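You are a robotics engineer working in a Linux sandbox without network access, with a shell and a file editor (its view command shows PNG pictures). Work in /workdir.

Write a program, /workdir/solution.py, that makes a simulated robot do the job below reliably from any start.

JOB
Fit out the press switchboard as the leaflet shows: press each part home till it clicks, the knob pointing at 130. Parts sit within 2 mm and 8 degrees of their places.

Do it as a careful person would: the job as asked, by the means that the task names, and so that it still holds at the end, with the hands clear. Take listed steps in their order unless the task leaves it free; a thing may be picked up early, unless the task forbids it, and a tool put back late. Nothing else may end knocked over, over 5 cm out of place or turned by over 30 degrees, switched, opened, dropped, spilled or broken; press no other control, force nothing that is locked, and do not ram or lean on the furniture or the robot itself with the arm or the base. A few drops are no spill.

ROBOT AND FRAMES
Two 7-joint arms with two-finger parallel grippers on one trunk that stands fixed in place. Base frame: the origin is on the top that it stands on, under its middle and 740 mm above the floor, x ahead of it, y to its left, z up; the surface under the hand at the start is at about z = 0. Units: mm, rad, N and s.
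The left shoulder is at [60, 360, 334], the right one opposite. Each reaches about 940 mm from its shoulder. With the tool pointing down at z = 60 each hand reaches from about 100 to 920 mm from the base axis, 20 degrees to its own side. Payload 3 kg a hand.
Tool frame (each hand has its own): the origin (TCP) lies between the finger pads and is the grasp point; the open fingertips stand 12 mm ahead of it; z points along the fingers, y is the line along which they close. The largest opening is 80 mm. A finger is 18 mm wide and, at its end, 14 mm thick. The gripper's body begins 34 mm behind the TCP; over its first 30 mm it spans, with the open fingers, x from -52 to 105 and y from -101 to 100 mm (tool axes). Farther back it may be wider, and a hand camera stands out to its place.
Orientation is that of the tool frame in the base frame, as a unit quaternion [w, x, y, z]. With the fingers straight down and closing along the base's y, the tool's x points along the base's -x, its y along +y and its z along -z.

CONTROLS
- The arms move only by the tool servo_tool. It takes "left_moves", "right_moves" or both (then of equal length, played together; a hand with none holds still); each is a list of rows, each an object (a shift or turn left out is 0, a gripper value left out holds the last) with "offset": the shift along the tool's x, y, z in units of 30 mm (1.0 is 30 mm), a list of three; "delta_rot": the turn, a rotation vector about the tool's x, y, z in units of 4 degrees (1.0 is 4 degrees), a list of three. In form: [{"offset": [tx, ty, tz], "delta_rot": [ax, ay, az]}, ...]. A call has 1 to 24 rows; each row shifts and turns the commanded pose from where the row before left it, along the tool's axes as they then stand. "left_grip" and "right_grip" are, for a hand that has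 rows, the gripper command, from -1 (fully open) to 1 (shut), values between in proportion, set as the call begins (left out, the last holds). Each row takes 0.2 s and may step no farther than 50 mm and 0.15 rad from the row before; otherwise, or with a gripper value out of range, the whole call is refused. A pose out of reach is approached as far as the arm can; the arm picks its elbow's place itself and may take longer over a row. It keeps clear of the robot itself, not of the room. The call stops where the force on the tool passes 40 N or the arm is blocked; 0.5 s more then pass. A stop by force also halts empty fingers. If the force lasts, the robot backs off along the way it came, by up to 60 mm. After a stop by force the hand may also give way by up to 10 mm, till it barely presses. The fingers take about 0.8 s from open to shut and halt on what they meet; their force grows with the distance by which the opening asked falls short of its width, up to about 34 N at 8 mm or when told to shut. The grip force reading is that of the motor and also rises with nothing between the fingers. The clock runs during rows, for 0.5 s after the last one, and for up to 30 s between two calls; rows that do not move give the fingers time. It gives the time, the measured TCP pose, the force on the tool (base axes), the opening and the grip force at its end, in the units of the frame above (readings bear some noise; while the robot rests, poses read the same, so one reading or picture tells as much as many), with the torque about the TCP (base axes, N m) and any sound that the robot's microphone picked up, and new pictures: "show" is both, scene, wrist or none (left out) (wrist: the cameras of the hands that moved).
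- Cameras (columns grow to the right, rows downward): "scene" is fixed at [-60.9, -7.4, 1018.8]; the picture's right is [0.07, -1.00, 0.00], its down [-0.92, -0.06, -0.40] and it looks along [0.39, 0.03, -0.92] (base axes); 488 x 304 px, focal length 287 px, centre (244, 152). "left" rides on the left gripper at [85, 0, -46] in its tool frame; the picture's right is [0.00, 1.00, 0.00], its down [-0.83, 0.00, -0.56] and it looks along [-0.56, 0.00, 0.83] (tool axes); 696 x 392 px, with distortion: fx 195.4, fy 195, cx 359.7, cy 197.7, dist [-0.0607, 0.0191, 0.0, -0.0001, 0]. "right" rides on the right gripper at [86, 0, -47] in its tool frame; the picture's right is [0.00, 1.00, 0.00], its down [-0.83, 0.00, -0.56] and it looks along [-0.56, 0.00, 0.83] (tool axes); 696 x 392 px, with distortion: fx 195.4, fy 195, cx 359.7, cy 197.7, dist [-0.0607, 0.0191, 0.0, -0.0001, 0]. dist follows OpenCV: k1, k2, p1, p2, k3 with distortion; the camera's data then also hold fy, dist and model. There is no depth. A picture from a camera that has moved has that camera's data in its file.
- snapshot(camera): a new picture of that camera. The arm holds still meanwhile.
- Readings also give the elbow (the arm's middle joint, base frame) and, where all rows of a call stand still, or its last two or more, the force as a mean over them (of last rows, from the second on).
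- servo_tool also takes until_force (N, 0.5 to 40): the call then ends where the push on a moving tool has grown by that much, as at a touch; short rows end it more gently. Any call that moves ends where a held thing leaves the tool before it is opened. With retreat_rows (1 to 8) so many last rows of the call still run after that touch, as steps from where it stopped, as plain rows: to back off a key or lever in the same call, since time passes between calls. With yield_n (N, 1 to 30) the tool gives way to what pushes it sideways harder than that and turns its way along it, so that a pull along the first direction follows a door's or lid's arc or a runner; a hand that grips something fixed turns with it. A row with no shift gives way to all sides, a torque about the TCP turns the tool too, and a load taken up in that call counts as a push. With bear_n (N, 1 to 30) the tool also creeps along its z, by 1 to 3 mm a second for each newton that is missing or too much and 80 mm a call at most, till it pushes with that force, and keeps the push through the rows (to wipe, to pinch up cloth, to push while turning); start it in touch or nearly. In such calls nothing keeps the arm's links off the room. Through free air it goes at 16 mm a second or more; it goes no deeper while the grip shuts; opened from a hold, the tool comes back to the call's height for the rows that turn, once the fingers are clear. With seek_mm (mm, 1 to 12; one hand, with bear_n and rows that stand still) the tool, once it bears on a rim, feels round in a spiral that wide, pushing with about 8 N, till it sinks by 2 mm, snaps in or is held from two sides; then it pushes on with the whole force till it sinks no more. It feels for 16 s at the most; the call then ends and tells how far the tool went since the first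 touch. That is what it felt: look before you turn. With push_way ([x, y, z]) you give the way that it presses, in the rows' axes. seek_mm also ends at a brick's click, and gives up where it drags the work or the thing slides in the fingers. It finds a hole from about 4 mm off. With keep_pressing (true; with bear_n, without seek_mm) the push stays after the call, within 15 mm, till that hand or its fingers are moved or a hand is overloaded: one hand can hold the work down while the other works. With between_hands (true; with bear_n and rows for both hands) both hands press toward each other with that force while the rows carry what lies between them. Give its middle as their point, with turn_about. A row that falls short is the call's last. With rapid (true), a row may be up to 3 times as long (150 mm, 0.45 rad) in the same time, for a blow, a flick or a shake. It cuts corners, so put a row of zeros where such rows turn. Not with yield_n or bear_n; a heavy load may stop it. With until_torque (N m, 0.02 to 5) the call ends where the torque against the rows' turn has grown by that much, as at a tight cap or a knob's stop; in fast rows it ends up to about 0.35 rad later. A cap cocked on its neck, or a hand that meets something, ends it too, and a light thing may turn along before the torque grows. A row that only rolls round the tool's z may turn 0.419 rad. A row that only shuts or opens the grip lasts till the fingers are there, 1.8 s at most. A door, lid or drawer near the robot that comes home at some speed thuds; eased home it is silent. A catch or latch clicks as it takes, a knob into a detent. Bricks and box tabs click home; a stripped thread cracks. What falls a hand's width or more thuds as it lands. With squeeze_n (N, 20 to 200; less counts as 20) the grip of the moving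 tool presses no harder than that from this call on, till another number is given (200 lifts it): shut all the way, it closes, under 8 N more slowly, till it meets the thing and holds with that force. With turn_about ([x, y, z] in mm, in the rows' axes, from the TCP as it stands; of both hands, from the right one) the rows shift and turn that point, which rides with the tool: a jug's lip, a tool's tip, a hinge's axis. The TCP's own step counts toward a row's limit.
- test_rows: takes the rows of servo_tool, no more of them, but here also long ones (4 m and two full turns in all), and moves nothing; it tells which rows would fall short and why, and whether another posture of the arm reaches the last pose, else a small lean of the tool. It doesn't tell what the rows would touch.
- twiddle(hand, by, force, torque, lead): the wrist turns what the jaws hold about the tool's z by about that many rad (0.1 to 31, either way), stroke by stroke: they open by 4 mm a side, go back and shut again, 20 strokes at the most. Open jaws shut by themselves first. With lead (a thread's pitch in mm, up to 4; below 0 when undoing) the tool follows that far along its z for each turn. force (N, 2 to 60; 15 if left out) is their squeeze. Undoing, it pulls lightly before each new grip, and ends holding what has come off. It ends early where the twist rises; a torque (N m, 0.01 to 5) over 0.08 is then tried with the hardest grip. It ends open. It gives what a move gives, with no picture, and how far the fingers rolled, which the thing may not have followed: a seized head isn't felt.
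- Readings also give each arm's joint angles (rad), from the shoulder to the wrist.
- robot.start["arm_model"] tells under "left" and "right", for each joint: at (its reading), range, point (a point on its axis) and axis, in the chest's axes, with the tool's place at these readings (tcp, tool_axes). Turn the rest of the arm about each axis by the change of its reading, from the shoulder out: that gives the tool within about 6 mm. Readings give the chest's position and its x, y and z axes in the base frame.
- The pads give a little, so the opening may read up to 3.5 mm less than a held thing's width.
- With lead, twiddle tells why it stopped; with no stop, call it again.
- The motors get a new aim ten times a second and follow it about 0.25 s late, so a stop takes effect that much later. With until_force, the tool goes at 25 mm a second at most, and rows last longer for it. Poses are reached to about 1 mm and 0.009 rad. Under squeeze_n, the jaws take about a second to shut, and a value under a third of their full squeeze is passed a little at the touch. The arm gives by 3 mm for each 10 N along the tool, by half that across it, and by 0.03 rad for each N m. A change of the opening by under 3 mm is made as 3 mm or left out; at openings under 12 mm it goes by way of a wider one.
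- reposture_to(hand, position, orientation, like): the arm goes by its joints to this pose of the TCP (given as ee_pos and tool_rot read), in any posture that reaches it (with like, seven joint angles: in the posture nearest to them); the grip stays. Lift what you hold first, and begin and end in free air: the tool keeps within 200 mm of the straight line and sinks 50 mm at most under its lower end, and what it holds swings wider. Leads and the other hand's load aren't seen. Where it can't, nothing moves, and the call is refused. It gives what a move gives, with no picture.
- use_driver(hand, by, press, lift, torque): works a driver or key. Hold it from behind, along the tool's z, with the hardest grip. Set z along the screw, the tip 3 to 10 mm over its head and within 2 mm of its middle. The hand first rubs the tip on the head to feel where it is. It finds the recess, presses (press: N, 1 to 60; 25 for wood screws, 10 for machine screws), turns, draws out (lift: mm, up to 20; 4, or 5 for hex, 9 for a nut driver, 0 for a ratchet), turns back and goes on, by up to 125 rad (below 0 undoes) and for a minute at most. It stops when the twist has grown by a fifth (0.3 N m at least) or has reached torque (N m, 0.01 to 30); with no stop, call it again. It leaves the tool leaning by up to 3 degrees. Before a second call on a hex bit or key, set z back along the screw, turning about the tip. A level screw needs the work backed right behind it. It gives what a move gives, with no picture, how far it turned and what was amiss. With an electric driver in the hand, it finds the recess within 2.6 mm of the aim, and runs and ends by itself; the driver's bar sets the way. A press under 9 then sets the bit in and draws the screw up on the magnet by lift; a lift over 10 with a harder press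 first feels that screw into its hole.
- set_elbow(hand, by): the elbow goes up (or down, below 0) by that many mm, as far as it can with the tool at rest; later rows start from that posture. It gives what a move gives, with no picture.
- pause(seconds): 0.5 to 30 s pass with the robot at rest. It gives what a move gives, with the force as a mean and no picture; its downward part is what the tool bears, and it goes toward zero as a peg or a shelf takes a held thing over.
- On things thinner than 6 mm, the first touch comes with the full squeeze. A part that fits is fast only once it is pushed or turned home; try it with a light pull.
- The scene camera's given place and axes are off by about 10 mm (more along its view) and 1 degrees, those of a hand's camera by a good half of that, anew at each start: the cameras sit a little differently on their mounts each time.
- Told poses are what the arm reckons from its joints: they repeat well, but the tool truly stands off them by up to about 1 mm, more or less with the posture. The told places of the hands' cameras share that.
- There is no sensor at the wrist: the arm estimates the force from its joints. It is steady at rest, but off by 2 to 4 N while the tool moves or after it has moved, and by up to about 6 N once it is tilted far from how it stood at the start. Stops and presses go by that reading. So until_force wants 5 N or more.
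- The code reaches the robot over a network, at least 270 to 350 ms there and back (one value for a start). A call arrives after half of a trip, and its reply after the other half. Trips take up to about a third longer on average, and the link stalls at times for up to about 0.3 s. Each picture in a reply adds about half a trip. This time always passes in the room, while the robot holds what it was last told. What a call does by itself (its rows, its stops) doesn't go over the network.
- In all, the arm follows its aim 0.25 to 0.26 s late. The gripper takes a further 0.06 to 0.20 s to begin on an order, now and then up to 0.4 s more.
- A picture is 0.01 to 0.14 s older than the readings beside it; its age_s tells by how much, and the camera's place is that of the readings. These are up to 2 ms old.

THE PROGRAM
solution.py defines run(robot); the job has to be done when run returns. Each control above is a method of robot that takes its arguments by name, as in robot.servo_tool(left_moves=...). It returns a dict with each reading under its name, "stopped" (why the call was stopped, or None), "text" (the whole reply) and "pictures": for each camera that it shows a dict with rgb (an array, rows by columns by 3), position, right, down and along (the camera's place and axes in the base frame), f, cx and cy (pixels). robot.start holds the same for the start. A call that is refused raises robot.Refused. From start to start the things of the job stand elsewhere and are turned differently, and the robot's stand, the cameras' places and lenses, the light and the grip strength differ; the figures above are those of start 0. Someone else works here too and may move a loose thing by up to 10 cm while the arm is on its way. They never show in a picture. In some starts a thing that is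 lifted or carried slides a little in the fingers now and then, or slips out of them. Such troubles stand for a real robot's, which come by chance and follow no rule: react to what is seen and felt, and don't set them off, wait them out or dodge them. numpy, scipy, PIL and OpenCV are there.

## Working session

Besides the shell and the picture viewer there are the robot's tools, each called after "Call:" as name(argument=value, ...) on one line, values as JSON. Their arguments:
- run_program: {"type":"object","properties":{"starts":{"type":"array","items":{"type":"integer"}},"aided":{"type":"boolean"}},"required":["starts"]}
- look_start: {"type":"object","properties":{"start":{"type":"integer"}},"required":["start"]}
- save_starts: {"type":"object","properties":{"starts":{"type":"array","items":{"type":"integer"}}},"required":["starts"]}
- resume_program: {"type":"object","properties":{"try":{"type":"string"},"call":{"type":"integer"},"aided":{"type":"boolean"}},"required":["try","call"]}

Start 0 reads:
time: 0.0
left_ee_pos: [644.8, 195.9, 338.3]
left_tool_rot: [0.0, 0.0, 1.0, 0.0]
left_force: [0.0, 0.0, 0.0]
left_wrist_torque: [0.0, 0.0, 0.0]
left_gripper_width: 80.0
left_grasp_force: 0.0
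left_joint angles: [0.194, 0.175, 0.086, 1.829, -0.016, 1.14, 0.284]
left_elbow: [192.0, 327.2, 630.9]
right_ee_pos: [526.3, -250.5, 360.4]
right_tool_rot: [0.001, 0.0, 1.0, -0.001]
right_force: [0.0, 0.0, 0.0]
right_wrist_torque: [0.0, 0.0, 0.0]
right_gripper_width: 80.0
right_grasp_force: 0.0
right_joint angles: [0.138, -0.229, 0.087, 2.25, 0.021, 1.119, 0.215]
right_elbow: [67.1, -352.0, 659.9]
chest position: [-0.1, -0.0, 333.9]
chest axes: [[1.0, 0.0, 0.0], [0.0, 1.0, 0.0], [0.0, 0.0, 1.0]]
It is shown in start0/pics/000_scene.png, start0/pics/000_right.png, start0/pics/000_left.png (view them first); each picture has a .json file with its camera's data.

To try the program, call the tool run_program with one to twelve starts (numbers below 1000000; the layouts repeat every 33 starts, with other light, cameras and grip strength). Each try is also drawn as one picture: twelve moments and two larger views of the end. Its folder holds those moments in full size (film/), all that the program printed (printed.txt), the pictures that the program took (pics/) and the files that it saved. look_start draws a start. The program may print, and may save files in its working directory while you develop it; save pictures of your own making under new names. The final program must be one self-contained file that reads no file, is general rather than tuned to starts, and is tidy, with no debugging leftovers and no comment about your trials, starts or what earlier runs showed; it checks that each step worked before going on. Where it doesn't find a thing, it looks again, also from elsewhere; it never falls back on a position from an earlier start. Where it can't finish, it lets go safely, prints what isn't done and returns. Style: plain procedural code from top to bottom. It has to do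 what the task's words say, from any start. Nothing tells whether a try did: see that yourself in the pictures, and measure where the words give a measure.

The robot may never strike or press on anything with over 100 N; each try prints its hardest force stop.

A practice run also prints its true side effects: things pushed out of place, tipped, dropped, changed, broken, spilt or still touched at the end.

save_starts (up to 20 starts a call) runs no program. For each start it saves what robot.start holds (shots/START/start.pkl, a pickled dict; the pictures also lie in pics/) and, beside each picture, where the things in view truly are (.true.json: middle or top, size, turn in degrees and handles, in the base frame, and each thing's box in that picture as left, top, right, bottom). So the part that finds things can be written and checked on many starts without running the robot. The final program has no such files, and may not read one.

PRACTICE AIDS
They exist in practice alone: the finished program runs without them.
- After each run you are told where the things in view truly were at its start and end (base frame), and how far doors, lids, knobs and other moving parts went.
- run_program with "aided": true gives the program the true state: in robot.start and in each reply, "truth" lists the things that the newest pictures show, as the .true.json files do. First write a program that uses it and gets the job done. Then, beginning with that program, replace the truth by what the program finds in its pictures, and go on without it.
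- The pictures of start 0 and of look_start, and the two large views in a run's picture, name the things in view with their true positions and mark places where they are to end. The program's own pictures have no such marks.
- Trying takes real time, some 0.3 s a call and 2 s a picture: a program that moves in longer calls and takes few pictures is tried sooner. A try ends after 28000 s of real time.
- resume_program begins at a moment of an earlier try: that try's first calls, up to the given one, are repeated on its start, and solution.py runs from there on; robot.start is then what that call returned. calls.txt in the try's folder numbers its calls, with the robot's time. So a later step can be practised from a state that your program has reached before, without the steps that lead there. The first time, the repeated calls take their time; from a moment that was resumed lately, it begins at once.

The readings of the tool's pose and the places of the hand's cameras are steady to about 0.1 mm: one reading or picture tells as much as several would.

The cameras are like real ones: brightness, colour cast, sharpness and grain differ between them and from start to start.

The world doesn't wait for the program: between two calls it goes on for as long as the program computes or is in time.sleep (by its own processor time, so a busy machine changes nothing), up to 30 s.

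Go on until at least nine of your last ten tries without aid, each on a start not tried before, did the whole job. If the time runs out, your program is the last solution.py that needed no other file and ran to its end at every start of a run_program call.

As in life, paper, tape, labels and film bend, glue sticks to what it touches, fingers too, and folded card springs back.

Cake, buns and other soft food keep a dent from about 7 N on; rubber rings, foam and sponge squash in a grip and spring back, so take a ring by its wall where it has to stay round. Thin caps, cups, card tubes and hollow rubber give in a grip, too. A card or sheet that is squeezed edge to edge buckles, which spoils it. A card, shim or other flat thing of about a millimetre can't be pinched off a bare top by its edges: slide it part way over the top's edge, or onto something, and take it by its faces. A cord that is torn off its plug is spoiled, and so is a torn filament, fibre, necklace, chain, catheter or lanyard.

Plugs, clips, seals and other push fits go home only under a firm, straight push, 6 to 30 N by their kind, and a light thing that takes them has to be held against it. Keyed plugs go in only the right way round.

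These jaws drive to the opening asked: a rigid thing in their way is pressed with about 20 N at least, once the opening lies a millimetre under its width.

```bash
cd /workdir; ls -laR . | head -50; cat start0/pics/*.json; nproc; free -g
```

```text
.:
total 16
drwxr-xr-x  4 agent agent 4096 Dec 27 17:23 .
drwxr-xr-x 22 root  root  4096 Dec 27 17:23 ..
drwxr-xr-x  2 agent agent 4096 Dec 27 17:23 pics
drwxr-xr-x  3 agent agent 4096 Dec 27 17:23 start0

./pics:
total 8
drwxr-xr-x 2 agent agent 4096 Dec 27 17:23 .
drwxr-xr-x 4 agent agent 4096 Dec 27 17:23 ..

./start0:
total 12
drwxr-xr-x 3 agent agent 4096 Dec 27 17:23 .
drwxr-xr-x 4 agent agent 4096 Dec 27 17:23 ..
drwxr-xr-x 2 agent agent 4096 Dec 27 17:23 pics

./start0/pics:
total 876
drwxr-xr-x 2 agent agent   4096 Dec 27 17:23 .
drwxr-xr-x 3 agent agent   4096 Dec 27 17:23 ..
-rw-r--r-- 1 agent agent    269 Jan  1  1970 000_left.json
-rw-r--r-- 1 agent agent 273461 Jan  1  1970 000_left.png
-rw-r--r-- 1 agent agent    269 Jan  1  1970 000_right.json
-rw-r--r-- 1 agent agent 346605 Jan  1  1970 000_right.png
-rw-r--r-- 1 agent agent    195 Jan  1  1970 000_scene.json
-rw-r--r-- 1 agent agent 250833 Jan  1  1970 000_scene.png
{"position": [560.5, 196.4, 383.6], "right": [0.0001, 1.0, -0.0009], "down": [0.8266, 0.0003, 0.5628], "along": [0.5628, -0.0008, -0.8266], "f": 195.4, "cx": 359.7, "cy": 197.7, "fy": 195.0, "dist": [-0.0607, 0.0191, 0.0, -0.0001, 0], "model": "radial", "age_s": 0.029}{"position": [439.7, -250.4, 408.3], "right": [0.0003, 1.0, -0.0022], "down": [0.8262, 0.0009, 0.5633], "along": [0.5633, -0.002, -0.8262], "f": 195.4, "cx": 359.7, "cy": 197.7, "fy": 195.0, "dist": [-0.0607, 0.0191, 0.0, -0.0001, 0], "model": "radial", "age_s": 0.044}{"position": [-60.9, -7.4, 1018.8], "right": [0.0666, -0.9978, 0.0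], "down": [-0.9163, -0.0612, -0.3958], "along": [0.3949, 0.0264, -0.9183], "f": 286.8, "cx": 244.0, "cy": 152.0, "age_s": 0.034}2
               total        used        free      shared  buff/cache   available
Mem:               3           0           3           0           0           3
Swap:              0           0           0
```

View /workdir/start0/pics/000_scene.png

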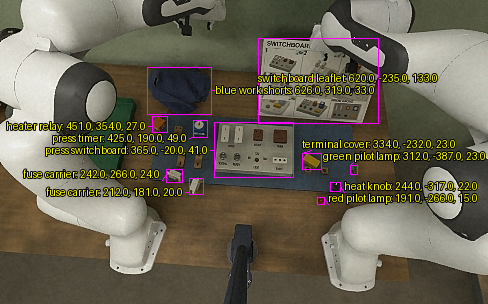

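View /workdir/start0/pics/000_right.png

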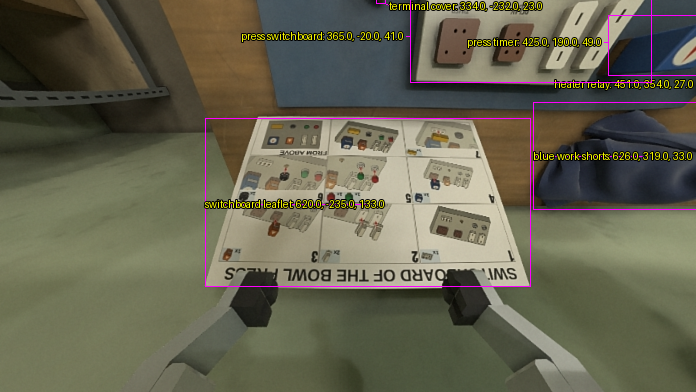

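View /workdir/start0/pics/000_left.png

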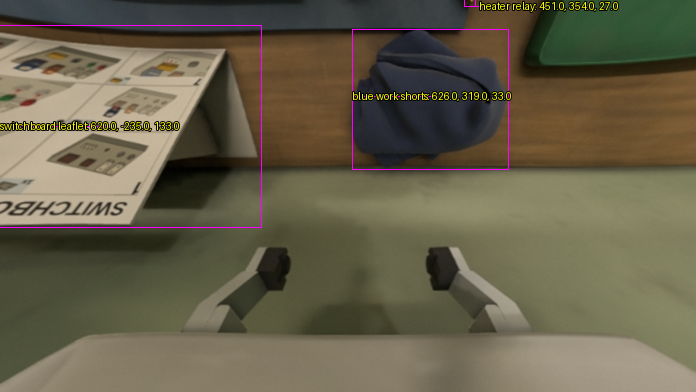

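Call:
save_starts(starts=[0,1,2,3,4,5,6,7,8,9,10,11,12,13,14,15,16,17,18,19])

```text
shots/0: start.pkl, pics/000_scene.true.json, pics/000_right.true.json, pics/000_left.true.json
shots/1: start.pkl, pics/000_scene.true.json, pics/000_right.true.json, pics/000_left.true.json
shots/2: start.pkl, pics/000_scene.true.json, pics/000_right.true.json, pics/000_left.true.json
shots/3: start.pkl, pics/000_scene.true.json, pics/000_right.true.json, pics/000_left.true.json
shots/4: start.pkl, pics/000_scene.true.json, pics/000_right.true.json, pics/000_left.true.json
shots/5: start.pkl, pics/000_scene.true.json, pics/000_right.true.json, pics/000_left.true.json
shots/6: start.pkl, pics/000_scene.true.json, pics/000_right.true.json, pics/000_left.true.json
shots/7: start.pkl, pics/000_scene.true.json, pics/000_right.true.json, pics/000_left.true.json
shots/8: start.pkl, pics/000_scene.true.json, pics/000_right.true.json, pics/000_left.true.json
shots/9: start.pkl, pics/000_scene.true.json, pics/000_right.true.json, pics/000_left.true.json
shots/10: start.pkl, pics/000_scene.true.json, pics/000_right.true.json, pics/000_left.true.json
shots/11: start.pkl, pics/000_scene.true.json, pics/000_right.true.json, pics/000_left.true.json
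shots/12: start.pkl, pics/000_scene.true.json, pics/000_right.true.json, pics/000_left.true.json
shots/13: start.pkl, pics/000_scene.true.json, pics/000_right.true.json, pics/000_left.true.json
shots/14: start.pkl, pics/000_scene.true.json, pics/000_right.true.json, pics/000_left.true.json
shots/15: start.pkl, pics/000_scene.true.json, pics/000_right.true.json, pics/000_left.true.json
shots/16: start.pkl, pics/000_scene.true.json, pics/000_right.true.json, pics/000_left.true.json
shots/17: start.pkl, pics/000_scene.true.json, pics/000_right.true.json, pics/000_left.true.json
shots/18: start.pkl, pics/000_scene.true.json, pics/000_right.true.json, pics/000_left.true.json
shots/19: start.pkl, pics/000_scene.true.json, pics/000_right.true.json, pics/000_left.true.json
```

Call:
look_start(start=1)

```text
time: 0.0
left_ee_pos: [554.8, 75.0, 332.8]
left_tool_rot: [0.0, -0.001, 1.0, 0.0]
left_force: [0.0, 0.0, 0.0]
left_wrist_torque: [0.0, 0.0, 0.0]
left_gripper_width: 80.0
left_grasp_force: 0.1
left_joint angles: [0.452, 0.07, 0.072, 1.979, -0.007, 1.093, 0.529]
left_elbow: [151.2, 308.9, 642.9]
right_ee_pos: [546.0, -307.5, 301.9]
right_tool_rot: [0.0, 0.0, 1.0, 0.0]
right_force: [0.0, 0.0, 0.0]
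right_wrist_torque: [0.0, 0.0, 0.0]
right_gripper_width: 80.0
right_grasp_force: 0.1
right_joint angles: [0.047, -0.14, 0.059, 2.313, 0.01, 0.969, 0.099]
right_elbow: [96.9, -353.1, 658.1]
chest position: [0.1, 0.0, 334.0]
chest axes: [[1.0, 0.0, 0.0], [0.0, 1.0, 0.0], [0.0, 0.0, 1.0]]
pictures: runs/002_start1/pics/000_scene.png, runs/002_start1/pics/000_right.png, runs/002_start1/pics/000_left.png
```

Call:
save_starts(starts=[20,21,22,23,24,25,26,27,28,29,30,31,32])

```text
shots/20: start.pkl, pics/000_scene.true.json, pics/000_right.true.json, pics/000_left.true.json
shots/21: start.pkl, pics/000_scene.true.json, pics/000_right.true.json, pics/000_left.true.json
shots/22: start.pkl, pics/000_scene.true.json, pics/000_right.true.json, pics/000_left.true.json
shots/23: start.pkl, pics/000_scene.true.json, pics/000_right.true.json, pics/000_left.true.json
shots/24: start.pkl, pics/000_scene.true.json, pics/000_right.true.json, pics/000_left.true.json
shots/25: start.pkl, pics/000_scene.true.json, pics/000_right.true.json, pics/000_left.true.json
shots/26: start.pkl, pics/000_scene.true.json, pics/000_right.true.json, pics/000_left.true.json
shots/27: start.pkl, pics/000_scene.true.json, pics/000_right.true.json, pics/000_left.true.json
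shots/28: start.pkl, pics/000_scene.true.json, pics/000_right.true.json, pics/000_left.true.json
shots/29: start.pkl, pics/000_scene.true.json, pics/000_right.true.json, pics/000_left.true.json
shots/30: start.pkl, pics/000_scene.true.json, pics/000_right.true.json, pics/000_left.true.json
shots/31: start.pkl, pics/000_scene.true.json, pics/000_right.true.json, pics/000_left.true.json
shots/32: start.pkl, pics/000_scene.true.json, pics/000_right.true.json, pics/000_left.true.json
```

```bash
cd /workdir; ls -R shots/0; cat shots/0/pics/000_scene.true.json; echo; python3 -c "
import pickle
s=pickle.load(open('shots/0/start.pkl','rb'))
for k,v in s.items():
    if k!='pictures': print(k,':',v)
for k,v in s['pictures'].items(): print(k,{a:b for a,b in v.items() if a!='rgb'})
"; python3 -c "import cv2,scipy,numpy,sys;print(cv2.__version__,scipy.__version__,numpy.__version__,sys.version)"; pip list 2>/dev/null
```

```text
shots/0:
pics
start.pkl

shots/0/pics:
000_left.json
000_left.png
000_left.true.json
000_right.json
000_right.png
000_right.true.json
000_scene.json
000_scene.png
000_scene.true.json
{"time_s": 0.0, "things": [{"name": "fuse carrier", "centre": [212.0, 181.0, 20.0], "size": [24.0, 60.0, 37.0], "yaw": 131.0, "tilt": 100, "foot_top_z": [-3.0, 44.0], "box": [189, 178, 203, 194]}, {"name": "fuse carrier", "centre": [242.0, 266.0, 24.0], "size": [24.0, 60.0, 37.0], "yaw": -20.0, "tilt": 106, "foot_top_z": [7.0, 40.0], "box": [166, 169, 182, 182]}, {"name": "heater relay", "centre": [451.0, 354.0, 27.0], "size": [30.0, 36.0, 53.0], "yaw": 76.0, "tilt": 90, "foot_top_z": [12.0, 42.0], "box": [152, 116, 167, 132]}, {"name": "press timer", "centre": [425.0, 190.0, 49.0], "size": [44.0, 44.0, 67.0], "yaw": -90.0, "tilt": 0, "foot_top_z": [15.0, 82.0], "box": [193, 120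, 207, 137]}, {"name": "red pilot lamp", "centre": [191.0, -266.0, 15.0], "size": [22.0, 22.0, 29.0], "yaw": -10.0, "tilt": 180, "foot_top_z": [0.0, 29.0], "box": [317, 197, 324, 204]}, {"name": "green pilot lamp", "centre": [312.0, -387.0, 23.0], "size": [22.0, 22.0, 29.0], "yaw": -62.0, "tilt": 94, "foot_top_z": [9.0, 37.0], "box": [350, 165, 357, 174]}, {"name": "heat knob", "centre": [244.0, -317.0, 22.0], "size": [32.0, 32.0, 20.0], "yaw": -95.0, "tilt": 0, "foot_top_z": [12.0, 32.0], "box": [330, 182, 340, 191]}, {"name": "terminal cover", "centre": [334.0, -232.0, 23.0], "size": [59.0, 29.0, 22.0], "yaw": 59.0, "tilt": 0, "foot_top_z": [12.0, 34.0], "box": [302, 153, 321, 169]}, {"name": "switchboard leaflet", "centre": [620.0, -235.0, 133.0], "size": [420.0, 193.0, 265.0], "yaw": -91.0, "tilt": 0, "foot_top_z": [0.0, 265.0], "box": [258, 38, 378, 123]}, {"name": "blue work shorts", "centre": [626.0, 319.0, 33.0], "corners": [[506.0, 294.0, 1.0], [611.0, 185.0, 7.0], [744.0, 257.0, 10.0], [661.0, 440.0, 1.0]], "top_z": 123.0, "own_corners": [[574.0, 328.0, 1.0], [579.0, 211.0, 1.0], [687.0, 197.0, 3.0], [714.0, 346.0, 3.0]], "lies_open": 0.18, "neck": [642.0, 241.0, 1.0], "box": [147, 67, 211, 114]}, {"name": "press switchboard", "centre": [365.0, -20.0, 41.0], "size": [280.0, 190.0, 57.0], "yaw": -90.0, "tilt": 0, "foot_top_z": [12.0, 69.0], "box": [214, 122, 293, 177]}]}
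stopped : None
text : time: 0.0
left_ee_pos: [644.8, 195.9, 338.3]
left_tool_rot: [0.0, 0.0, 1.0, 0.0]
left_force: [0.0, 0.0, 0.0]
left_wrist_torque: [0.0, 0.0, 0.0]
left_gripper_width: 80.0
left_grasp_force: 0.0
left_joint angles: [0.194, 0.175, 0.086, 1.829, -0.016, 1.14, 0.284]
left_elbow: [192.0, 327.2, 630.9]
right_ee_pos: [526.3, -250.5, 360.4]
right_tool_rot: [0.001, 0.0, 1.0, -0.001]
right_force: [0.0, 0.0, 0.0]
right_wrist_torque: [0.0, 0.0, 0.0]
right_gripper_width: 80.0
right_grasp_force: 0.0
right_joint angles: [0.138, -0.229, 0.087, 2.25, 0.021, 1.119, 0.215]
right_elbow: [67.1, -352.0, 659.9]
chest position: [-0.1, -0.0, 333.9]
chest axes: [[1.0, 0.0, 0.0], [0.0, 1.0, 0.0], [0.0, 0.0, 1.0]]
time : 0.0
left_ee_pos : [644.8, 195.9, 338.3]
left_tool_rot : [0.0, 0.0, 1.0, 0.0]
left_force : [0.0, 0.0, 0.0]
left_wrist_torque : [0.0, 0.0, 0.0]
left_gripper_width : 80.0
left_grasp_force : 0.0
left_joint angles : [0.194, 0.175, 0.086, 1.829, -0.016, 1.14, 0.284]
left_elbow : [192.0, 327.2, 630.9]
right_ee_pos : [526.3, -250.5, 360.4]
right_tool_rot : [0.001, 0.0, 1.0, -0.001]
right_force : [0.0, 0.0, 0.0]
right_wrist_torque : [0.0, 0.0, 0.0]
right_gripper_width : 80.0
right_grasp_force : 0.0
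right_joint angles : [0.138, -0.229, 0.087, 2.25, 0.021, 1.119, 0.215]
right_elbow : [67.1, -352.0, 659.9]
chest position : [-0.1, -0.0, 333.9]
chest axes : [[1.0, 0.0, 0.0], [0.0, 1.0, 0.0], [0.0, 0.0, 1.0]]
arm_model : {'left': {'at': [0.19373, 0.17453, 0.08517, 1.82841, -0.01606, 1.139, 0.28484], 'range': [[-2.86234, 2.86234], [-1.72788, 1.72788], [-2.86234, 2.86234], [0.10472, 3.03687], [-2.86234, 2.86234], [-0.57596, 3.12414], [-3.64774, 2.07694]], 'point': [[60.0, 360.0, 0.0], [60.0, 360.0, 0.0], [113.8, 349.4, 311.2], [191.9, 327.0, 297.0], [560.2, 220.7, 211.3], [560.2, 220.7, 211.3], [644.7, 196.0, 104.3]], 'axis': [[0.0, 0.0, -1.0], [0.1925, 0.9813, 0.0], [-0.1704, 0.0334, -0.9848], [0.274, 0.9616, -0.0148], [-0.8719, 0.2548, 0.4182], [0.2805, 0.9599, -0.0002], [-0.0003, 0.0003, 1.0]], 'slides': [False, False, False, False, False, False, False], 'tcp': [644.8, 196.0, 4.3], 'tool_axes': [[-1.0, -0.0006, -0.0003], [-0.0006, 1.0, -0.0003], [0.0003, -0.0003, -1.0]]}, 'right': {'at': [0.13753, -0.22829, 0.08796, 2.24921, 0.02042, 1.11928, 0.2138], 'range': [[-2.86234, 2.86234], [-1.72788, 1.72788], [-2.86234, 2.86234], [0.10472, 3.03687], [-2.86234, 2.86234], [-0.57596, 3.12414], [-3.64774, 2.07694]], 'point': [[60.0, -360.0, 0.0], [60.0, -360.0, 0.0], [-10.8, -369.8, 307.8], [67.5, -351.6, 326.4], [440.0, -269.0, 233.4], [440.0, -269.0, 233.4], [526.1, -250.4, 126.4]], 'axis': [[0.0, 0.0, 1.0], [-0.1371, 0.9906, 0.0], [-0.2242, -0.031, 0.9741], [-0.2214, 0.975, -0.0199], [0.8796, 0.1908, -0.4357], [-0.2127, 0.9771, -0.0015], [0.001, -0.0013, -1.0]], 'slides': [False, False, False, False, False, False, False], 'tcp': [526.2, -250.5, 26.4], 'tool_axes': [[-1.0, -0.0005, -0.001], [-0.0005, 1.0, -0.0013], [0.001, -0.0013, -1.0]]}}
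scene {'position': array([ -60.9,   -7.4, 1018.8]), 'right': array([ 0.0666, -0.9978,  0.    ]), 'down': array([-0.9163, -0.0612, -0.3958]), 'along': array([ 0.3949,  0.0264, -0.9183]), 'f': 286.8, 'cx': 244.0, 'cy': 152.0, 'age_s': 0.034}
right {'position': array([ 439.7, -250.4,  408.3]), 'right': array([ 3.0e-04,  1.0e+00, -2.2e-03]), 'down': array([0.8262, 0.0009, 0.5633]), 'along': array([ 0.5633, -0.002 , -0.8262]), 'f': 195.4, 'cx': 359.7, 'cy': 197.7, 'fy': 195.0, 'dist': array([-0.0607,  0.0191,  0.    , -0.0001,  0.    ]), 'model': 'radial', 'age_s': 0.044}
left {'position': array([560.5, 196.4, 383.6]), 'right': array([ 1.e-04,  1.e+00, -9.e-04]), 'down': array([8.266e-01, 3.000e-04, 5.628e-01]), 'along': array([ 5.628e-01, -8.000e-04, -8.266e-01]), 'f': 195.4, 'cx': 359.7, 'cy': 197.7, 'fy': 195.0, 'dist': array([-0.0607,  0.0191,  0.    , -0.0001,  0.    ]), 'model': 'radial', 'age_s': 0.029}
4.12.0 1.16.1 2.3.5 3.13.15 (main, Aug  5 2026, 12:25:43) [GCC 15.3.0]
```

```bash
cd /workdir; mkdir -p tmp; python3 -c "
import json,pickle,cv2,numpy as np
for s in range(33):
    t=json.load(open(f'shots/{s}/pics/000_scene.true.json'))
    print('--',s)
    for x in t['things']:
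        print('   ',x['name'],x['centre'],x.get('size'),x.get('yaw'),x.get('tilt'),x.get('foot_top_z'))
ims=[]
for s in range(33):
    d=pickle.load(open(f'shots/{s}/start.pkl','rb'))
    ims.append(d['pictures']['scene']['rgb'][:,:,::-1].copy())
    cv2.putText(ims[-1],str(s),(5,20),0,0.7,(0,255,255),2)
for k in range(3):
    g=ims[k*12:k*12+12]
    while len(g)<12:g.append(g[0]*0)
    cv2.imwrite(f'tmp/sc{k}.png',np.vstack([np.hstack(g[i*3:i*3+3]) for i in range(4)]))
" > tmp/all.txt; head -130 tmp/all.txt
```

```text
-- 0
    fuse carrier [212.0, 181.0, 20.0] [24.0, 60.0, 37.0] 131.0 100 [-3.0, 44.0]
    fuse carrier [242.0, 266.0, 24.0] [24.0, 60.0, 37.0] -20.0 106 [7.0, 40.0]
    heater relay [451.0, 354.0, 27.0] [30.0, 36.0, 53.0] 76.0 90 [12.0, 42.0]
    press timer [425.0, 190.0, 49.0] [44.0, 44.0, 67.0] -90.0 0 [15.0, 82.0]
    red pilot lamp [191.0, -266.0, 15.0] [22.0, 22.0, 29.0] -10.0 180 [0.0, 29.0]
    green pilot lamp [312.0, -387.0, 23.0] [22.0, 22.0, 29.0] -62.0 94 [9.0, 37.0]
    heat knob [244.0, -317.0, 22.0] [32.0, 32.0, 20.0] -95.0 0 [12.0, 32.0]
    terminal cover [334.0, -232.0, 23.0] [59.0, 29.0, 22.0] 59.0 0 [12.0, 34.0]
    switchboard leaflet [620.0, -235.0, 133.0] [420.0, 193.0, 265.0] -91.0 0 [0.0, 265.0]
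    blue work shorts [626.0, 319.0, 33.0] None None None None
    press switchboard [365.0, -20.0, 41.0] [280.0, 190.0, 57.0] -90.0 0 [12.0, 69.0]
-- 1
    fuse carrier [386.0, 181.0, 24.0] [24.0, 60.0, 37.0] -158.0 107 [7.0, 41.0]
    fuse carrier [346.0, 313.0, 24.0] [24.0, 60.0, 37.0] 126.0 106 [7.0, 40.0]
    heater relay [253.0, 322.0, 27.0] [30.0, 36.0, 53.0] -142.0 90 [12.0, 42.0]
    press timer [198.0, 191.0, 28.0] [44.0, 44.0, 67.0] 180.0 85 [-1.0, 57.0]
    red pilot lamp [312.0, -353.0, 23.0] [22.0, 22.0, 29.0] 0.0 94 [8.0, 37.0]
    green pilot lamp [271.0, -267.0, 23.0] [22.0, 22.0, 29.0] 153.0 94 [7.0, 38.0]
    heat knob [271.0, -431.0, 10.0] [32.0, 32.0, 20.0] 129.0 0 [0.0, 20.0]
    terminal cover [362.0, -207.0, 23.0] [59.0, 29.0, 22.0] -24.0 0 [12.0, 34.0]
    switchboard leaflet [623.0, -196.0, 133.0] [420.0, 193.0, 265.0] -88.0 0 [0.0, 265.0]
    press switchboard [365.0, -20.0, 41.0] [280.0, 190.0, 57.0] -90.0 0 [12.0, 69.0]
    electrical parts board [365.0, -20.0, 13.0] [760.0, 280.0, 26.0] -90.0 0 [0.0, 26.0]
    blue work shorts [626.0, 319.0, 33.0] None None None None
-- 2
    fuse carrier [303.0, -136.0, 24.0] [24.0, 60.0, 37.0] 142.0 106 [7.0, 40.0]
    fuse carrier [207.0, -272.0, 14.0] [24.0, 60.0, 37.0] 175.0 71 [-4.0, 31.0]
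    heater relay [362.0, -289.0, 27.0] [30.0, 36.0, 53.0] -61.0 90 [12.0, 42.0]
    press timer [445.0, -108.0, 34.0] [44.0, 44.0, 67.0] 73.0 90 [12.0, 56.0]
    red pilot lamp [161.0, -787.0, 11.0] [22.0, 22.0, 29.0] 22.0 94 [-3.0, 24.0]
    green pilot lamp [272.0, -739.0, 23.0] [22.0, 22.0, 29.0] -75.0 94 [8.0, 37.0]
    heat knob [284.0, -844.0, 22.0] [32.0, 32.0, 20.0] 106.0 0 [12.0, 32.0]
    terminal cover [399.0, -748.0, 23.0] [59.0, 29.0, 22.0] 94.0 0 [12.0, 34.0]
    blue work shorts [626.0, -130.0, 33.0] None None None None
    press switchboard [365.0, -470.0, 41.0] [280.0, 190.0, 57.0] -90.0 0 [12.0, 69.0]
    electrical parts board [365.0, -470.0, 13.0] [760.0, 280.0, 26.0] -90.0 0 [0.0, 26.0]
    switchboard leaflet [627.0, -644.0, 133.0] [420.0, 193.0, 265.0] -92.0 0 [0.0, 265.0]
-- 3
    fuse carrier [270.0, 416.0, 24.0] [24.0, 60.0, 37.0] -119.0 106 [7.0, 40.0]
    fuse carrier [249.0, 276.0, 24.0] [24.0, 60.0, 37.0] 162.0 106 [7.0, 40.0]
    heater relay [475.0, 403.0, 27.0] [30.0, 36.0, 53.0] 100.0 90 [12.0, 42.0]
    press timer [402.0, 420.0, 34.0] [44.0, 44.0, 67.0] 92.0 90 [12.0, 56.0]
    red pilot lamp [285.0, -288.0, 23.0] [22.0, 22.0, 29.0] -28.0 94 [10.0, 36.0]
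    green pilot lamp [230.0, -342.0, 11.0] [22.0, 22.0, 29.0] -117.0 94 [-6.0, 27.0]
    heat knob [311.0, -151.0, 22.0] [32.0, 32.0, 20.0] 16.0 0 [12.0, 32.0]
    terminal cover [444.0, -133.0, 23.0] [59.0, 29.0, 22.0] 136.0 0 [12.0, 34.0]
    switchboard leaflet [621.0, -82.0, 133.0] [420.0, 193.0, 265.0] -90.0 0 [0.0, 265.0]
    blue work shorts [626.0, 420.0, 33.0] None None None None
    press switchboard [365.0, 80.0, 41.0] [280.0, 190.0, 57.0] -90.0 0 [12.0, 69.0]
    electrical parts board [365.0, 80.0, 13.0] [760.0, 280.0, 26.0] -90.0 0 [0.0, 26.0]
-- 4
    fuse carrier [289.0, 312.0, 24.0] [24.0, 60.0, 37.0] -162.0 106 [7.0, 40.0]
    fuse carrier [193.0, 283.0, 19.0] [24.0, 60.0, 37.0] 141.0 180 [0.0, 37.0]
    heater relay [390.0, 327.0, 27.0] [30.0, 36.0, 53.0] 17.0 90 [12.0, 42.0]
    press timer [374.0, 187.0, 34.0] [44.0, 44.0, 67.0] 174.0 90 [12.0, 56.0]
    red pilot lamp [282.0, -396.0, 23.0] [22.0, 22.0, 29.0] 150.0 94 [9.0, 36.0]
    green pilot lamp [244.0, -345.0, 23.0] [22.0, 22.0, 29.0] 37.0 94 [8.0, 38.0]
    heat knob [261.0, -295.0, 22.0] [32.0, 32.0, 20.0] 111.0 0 [12.0, 32.0]
    terminal cover [408.0, -288.0, 23.0] [59.0, 29.0, 22.0] 19.0 0 [12.0, 34.0]
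    switchboard leaflet [624.0, -244.0, 133.0] [420.0, 193.0, 265.0] -90.0 0 [0.0, 265.0]
    blue work shorts [626.0, 319.0, 33.0] None None None None
    press switchboard [365.0, -20.0, 41.0] [280.0, 190.0, 57.0] -90.0 0 [12.0, 69.0]
    electrical parts board [365.0, -20.0, 13.0] [760.0, 280.0, 26.0] -90.0 0 [0.0, 26.0]
-- 5
    fuse carrier [186.0, -100.0, 24.0] [24.0, 60.0, 37.0] -79.0 106 [7.0, 40.0]
    fuse carrier [385.0, -33.0, 22.0] [24.0, 60.0, 37.0] 56.0 108 [-5.0, 49.0]
    heater relay [296.0, -246.0, 28.0] [30.0, 36.0, 53.0] -48.0 91 [12.0, 43.0]
    press timer [193.0, -194.0, 34.0] [44.0, 44.0, 67.0] 163.0 90 [12.0, 56.0]
    red pilot lamp [200.0, -625.0, 23.0] [22.0, 22.0, 29.0] -57.0 94 [8.0, 37.0]
    green pilot lamp [255.0, -728.0, 23.0] [22.0, 22.0, 29.0] -23.0 94 [9.0, 37.0]
    heat knob [163.0, -772.0, 17.0] [32.0, 32.0, 20.0] -157.0 32 [-3.0, 36.0]
    terminal cover [325.0, -680.0, 23.0] [59.0, 29.0, 22.0] 148.0 0 [12.0, 34.0]
    blue work shorts [576.0, -81.0, 33.0] None None None None
-- 6
    fuse carrier [206.0, 244.0, 12.0] [24.0, 60.0, 37.0] 0.0 95 [-1.0, 26.0]
    fuse carrier [260.0, 384.0, 24.0] [24.0, 60.0, 37.0] -63.0 106 [7.0, 40.0]
    heater relay [411.0, 477.0, 22.0] [30.0, 36.0, 53.0] 90.0 97 [0.0, 45.0]
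    press timer [372.0, 298.0, 34.0] [44.0, 44.0, 67.0] 99.0 90 [12.0, 56.0]
    red pilot lamp [272.0, -92.0, 23.0] [22.0, 22.0, 29.0] 129.0 94 [9.0, 36.0]
    green pilot lamp [239.0, -213.0, 23.0] [22.0, 22.0, 29.0] 71.0 94 [7.0, 39.0]
    heat knob [242.0, -320.0, 16.0] [32.0, 32.0, 20.0] 176.0 90 [-6.0, 39.0]
    terminal cover [404.0, -111.0, 23.0] [59.0, 29.0, 22.0] -122.0 0 [12.0, 34.0]
    switchboard leaflet [623.0, -151.0, 133.0] [420.0, 193.0, 265.0] -90.0 0 [0.0, 265.0]
    blue work shorts [626.0, 420.0, 33.0] None None None None
    press switchboard [365.0, 80.0, 41.0] [280.0, 190.0, 57.0] -90.0 0 [12.0, 69.0]
    electrical parts board [365.0, 80.0, 13.0] [760.0, 280.0, 26.0] -90.0 0 [0.0, 26.0]
-- 7
    fuse carrier [327.0, 4.0, 24.0] [24.0, 60.0, 37.0] -62.0 106 [7.0, 40.0]
    fuse carrier [361.0, -156.0, 24.0] [24.0, 60.0, 37.0] 9.0 106 [7.0, 40.0]
    heater relay [248.0, -178.0, 27.0] [30.0, 36.0, 53.0] 168.0 90 [12.0, 42.0]
    press timer [425.0, -160.0, 49.0] [44.0, 44.0, 67.0] -90.0 0 [15.0, 82.0]
    red pilot lamp [237.0, -611.0, 23.0] [22.0, 22.0, 29.0] 139.0 94 [9.0, 36.0]
    green pilot lamp [262.0, -811.0, 11.0] [22.0, 22.0, 29.0] 40.0 94 [-5.0, 26.0]
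    heat knob [288.0, -659.0, 22.0] [32.0, 32.0, 20.0] -32.0 0 [12.0, 32.0]
    terminal cover [463.0, -594.0, 23.0] [59.0, 29.0, 22.0] -174.0 0 [12.0, 34.0]
    switchboard leaflet [617.0, -587.0, 133.0] [420.0, 193.0, 265.0] -91.0 0 [0.0, 265.0]
    press switchboard [365.0, -370.0, 41.0] [280.0, 190.0, 57.0] -90.0 0 [12.0, 69.0]
    blue work shorts [626.0, -30.0, 33.0] None None None None
    electrical parts board [365.0, -370.0, 13.0] [760.0, 280.0, 26.0] -90.0 0 [0.0, 26.0]
-- 8
    fuse carrier [401.0, -12.0, 24.0] [24.0, 60.0, 37.0] -109.0 106 [7.0, 40.0]
    fuse carrier [230.0, -133.0, 26.0] [24.0, 60.0, 37.0] 92.0 68 [8.0, 44.0]
    heater relay [337.0, -41.0, 28.0] [30.0, 36.0, 53.0] 167.0 91 [12.0, 43.0]
    press timer [425.0, -152.0, 34.0] [44.0, 44.0, 67.0] 15.0 90 [12.0, 56.0]
    red pilot lamp [232.0, -607.0, 23.0] [22.0, 22.0, 29.0] -73.0 94 [8.0, 37.0]
    green pilot lamp [186.0, -798.0, 11.0] [22.0, 22.0, 29.0] 98.0 94 [-5.0, 27.0]
    heat knob [204.0, -694.0, 22.0] [32.0, 32.0, 20.0] 116.0 0 [12.0, 32.0]
    terminal cover [316.0, -626.0, 23.0] [59.0, 29.0, 22.0] 22.0 0 [12.0, 34.0]
    blue work shorts [576.0, -31.0, 33.0] None None None None
-- 9
    fuse carrier [206.0, 117.0, 19.0] [24.0, 60.0, 37.0] -128.0 103 [-4.0, 42.0]
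    fuse carrier [212.0, 249.0, 12.0] [24.0, 60.0, 37.0] 180.0 106 [-5.0, 28.0]
    heater relay [351.0, 454.0, 27.0] [30.0, 36.0, 53.0] 108.0 90 [12.0, 42.0]
    press timer [425.0, 290.0, 49.0] [44.0, 44.0, 67.0] -90.0 0 [15.0, 82.0]
    red pilot lamp [145.0, -199.0, 11.0] [22.0, 22.0, 29.0] 143.0 94 [-5.0, 27.0]
    green pilot lamp [309.0, -222.0, 23.0] [22.0, 22.0, 29.0] -167.0 94 [9.0, 36.0]
    heat knob [253.0, -312.0, 16.0] [32.0, 32.0, 20.0] 44.0 31 [-4.0, 37.0]
    terminal cover [387.0, -157.0, 23.0] [59.0, 29.0, 22.0] 27.0 0 [12.0, 34.0]
    switchboard leaflet [626.0, -122.0, 133.0] [420.0, 193.0, 265.0] -90.0 0 [0.0, 265.0]
    blue work shorts [626.0, 419.0, 33.0] None None None None
    press switchboard [365.0, 80.0, 41.0] [280.0, 190.0, 57.0] -90.0 0 [12.0, 69.0]
    electrical parts board [365.0, 80.0, 13.0] [760.0, 280.0, 26.0] -90.0 0 [0.0, 26.0]
-- 10
    fuse carrier [419.0, -269.0, 35.0] [24.0, 60.0, 37.0] -154.0 0 [16.0, 53.0]
    fuse carrier [204.0, -537.0, 19.0] [24.0, 60.0, 37.0] 162.0 180 [0.0, 37.0]
    heater relay [443.0, -91.0, 27.0] [30.0, 36.0, 53.0] 91.0 90 [12.0, 42.0]
    press timer [202.0, -395.0, 29.0] [44.0, 44.0, 67.0] -180.0 80 [-2.0, 60.0]
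    red pilot lamp [145.0, -864.0, 11.0] [22.0, 22.0, 29.0] -138.0 94 [-5.0, 27.0]
    green pilot lamp [262.0, -658.0, 23.0] [22.0, 22.0, 29.0] 50.0 94 [8.0, 37.0]
```

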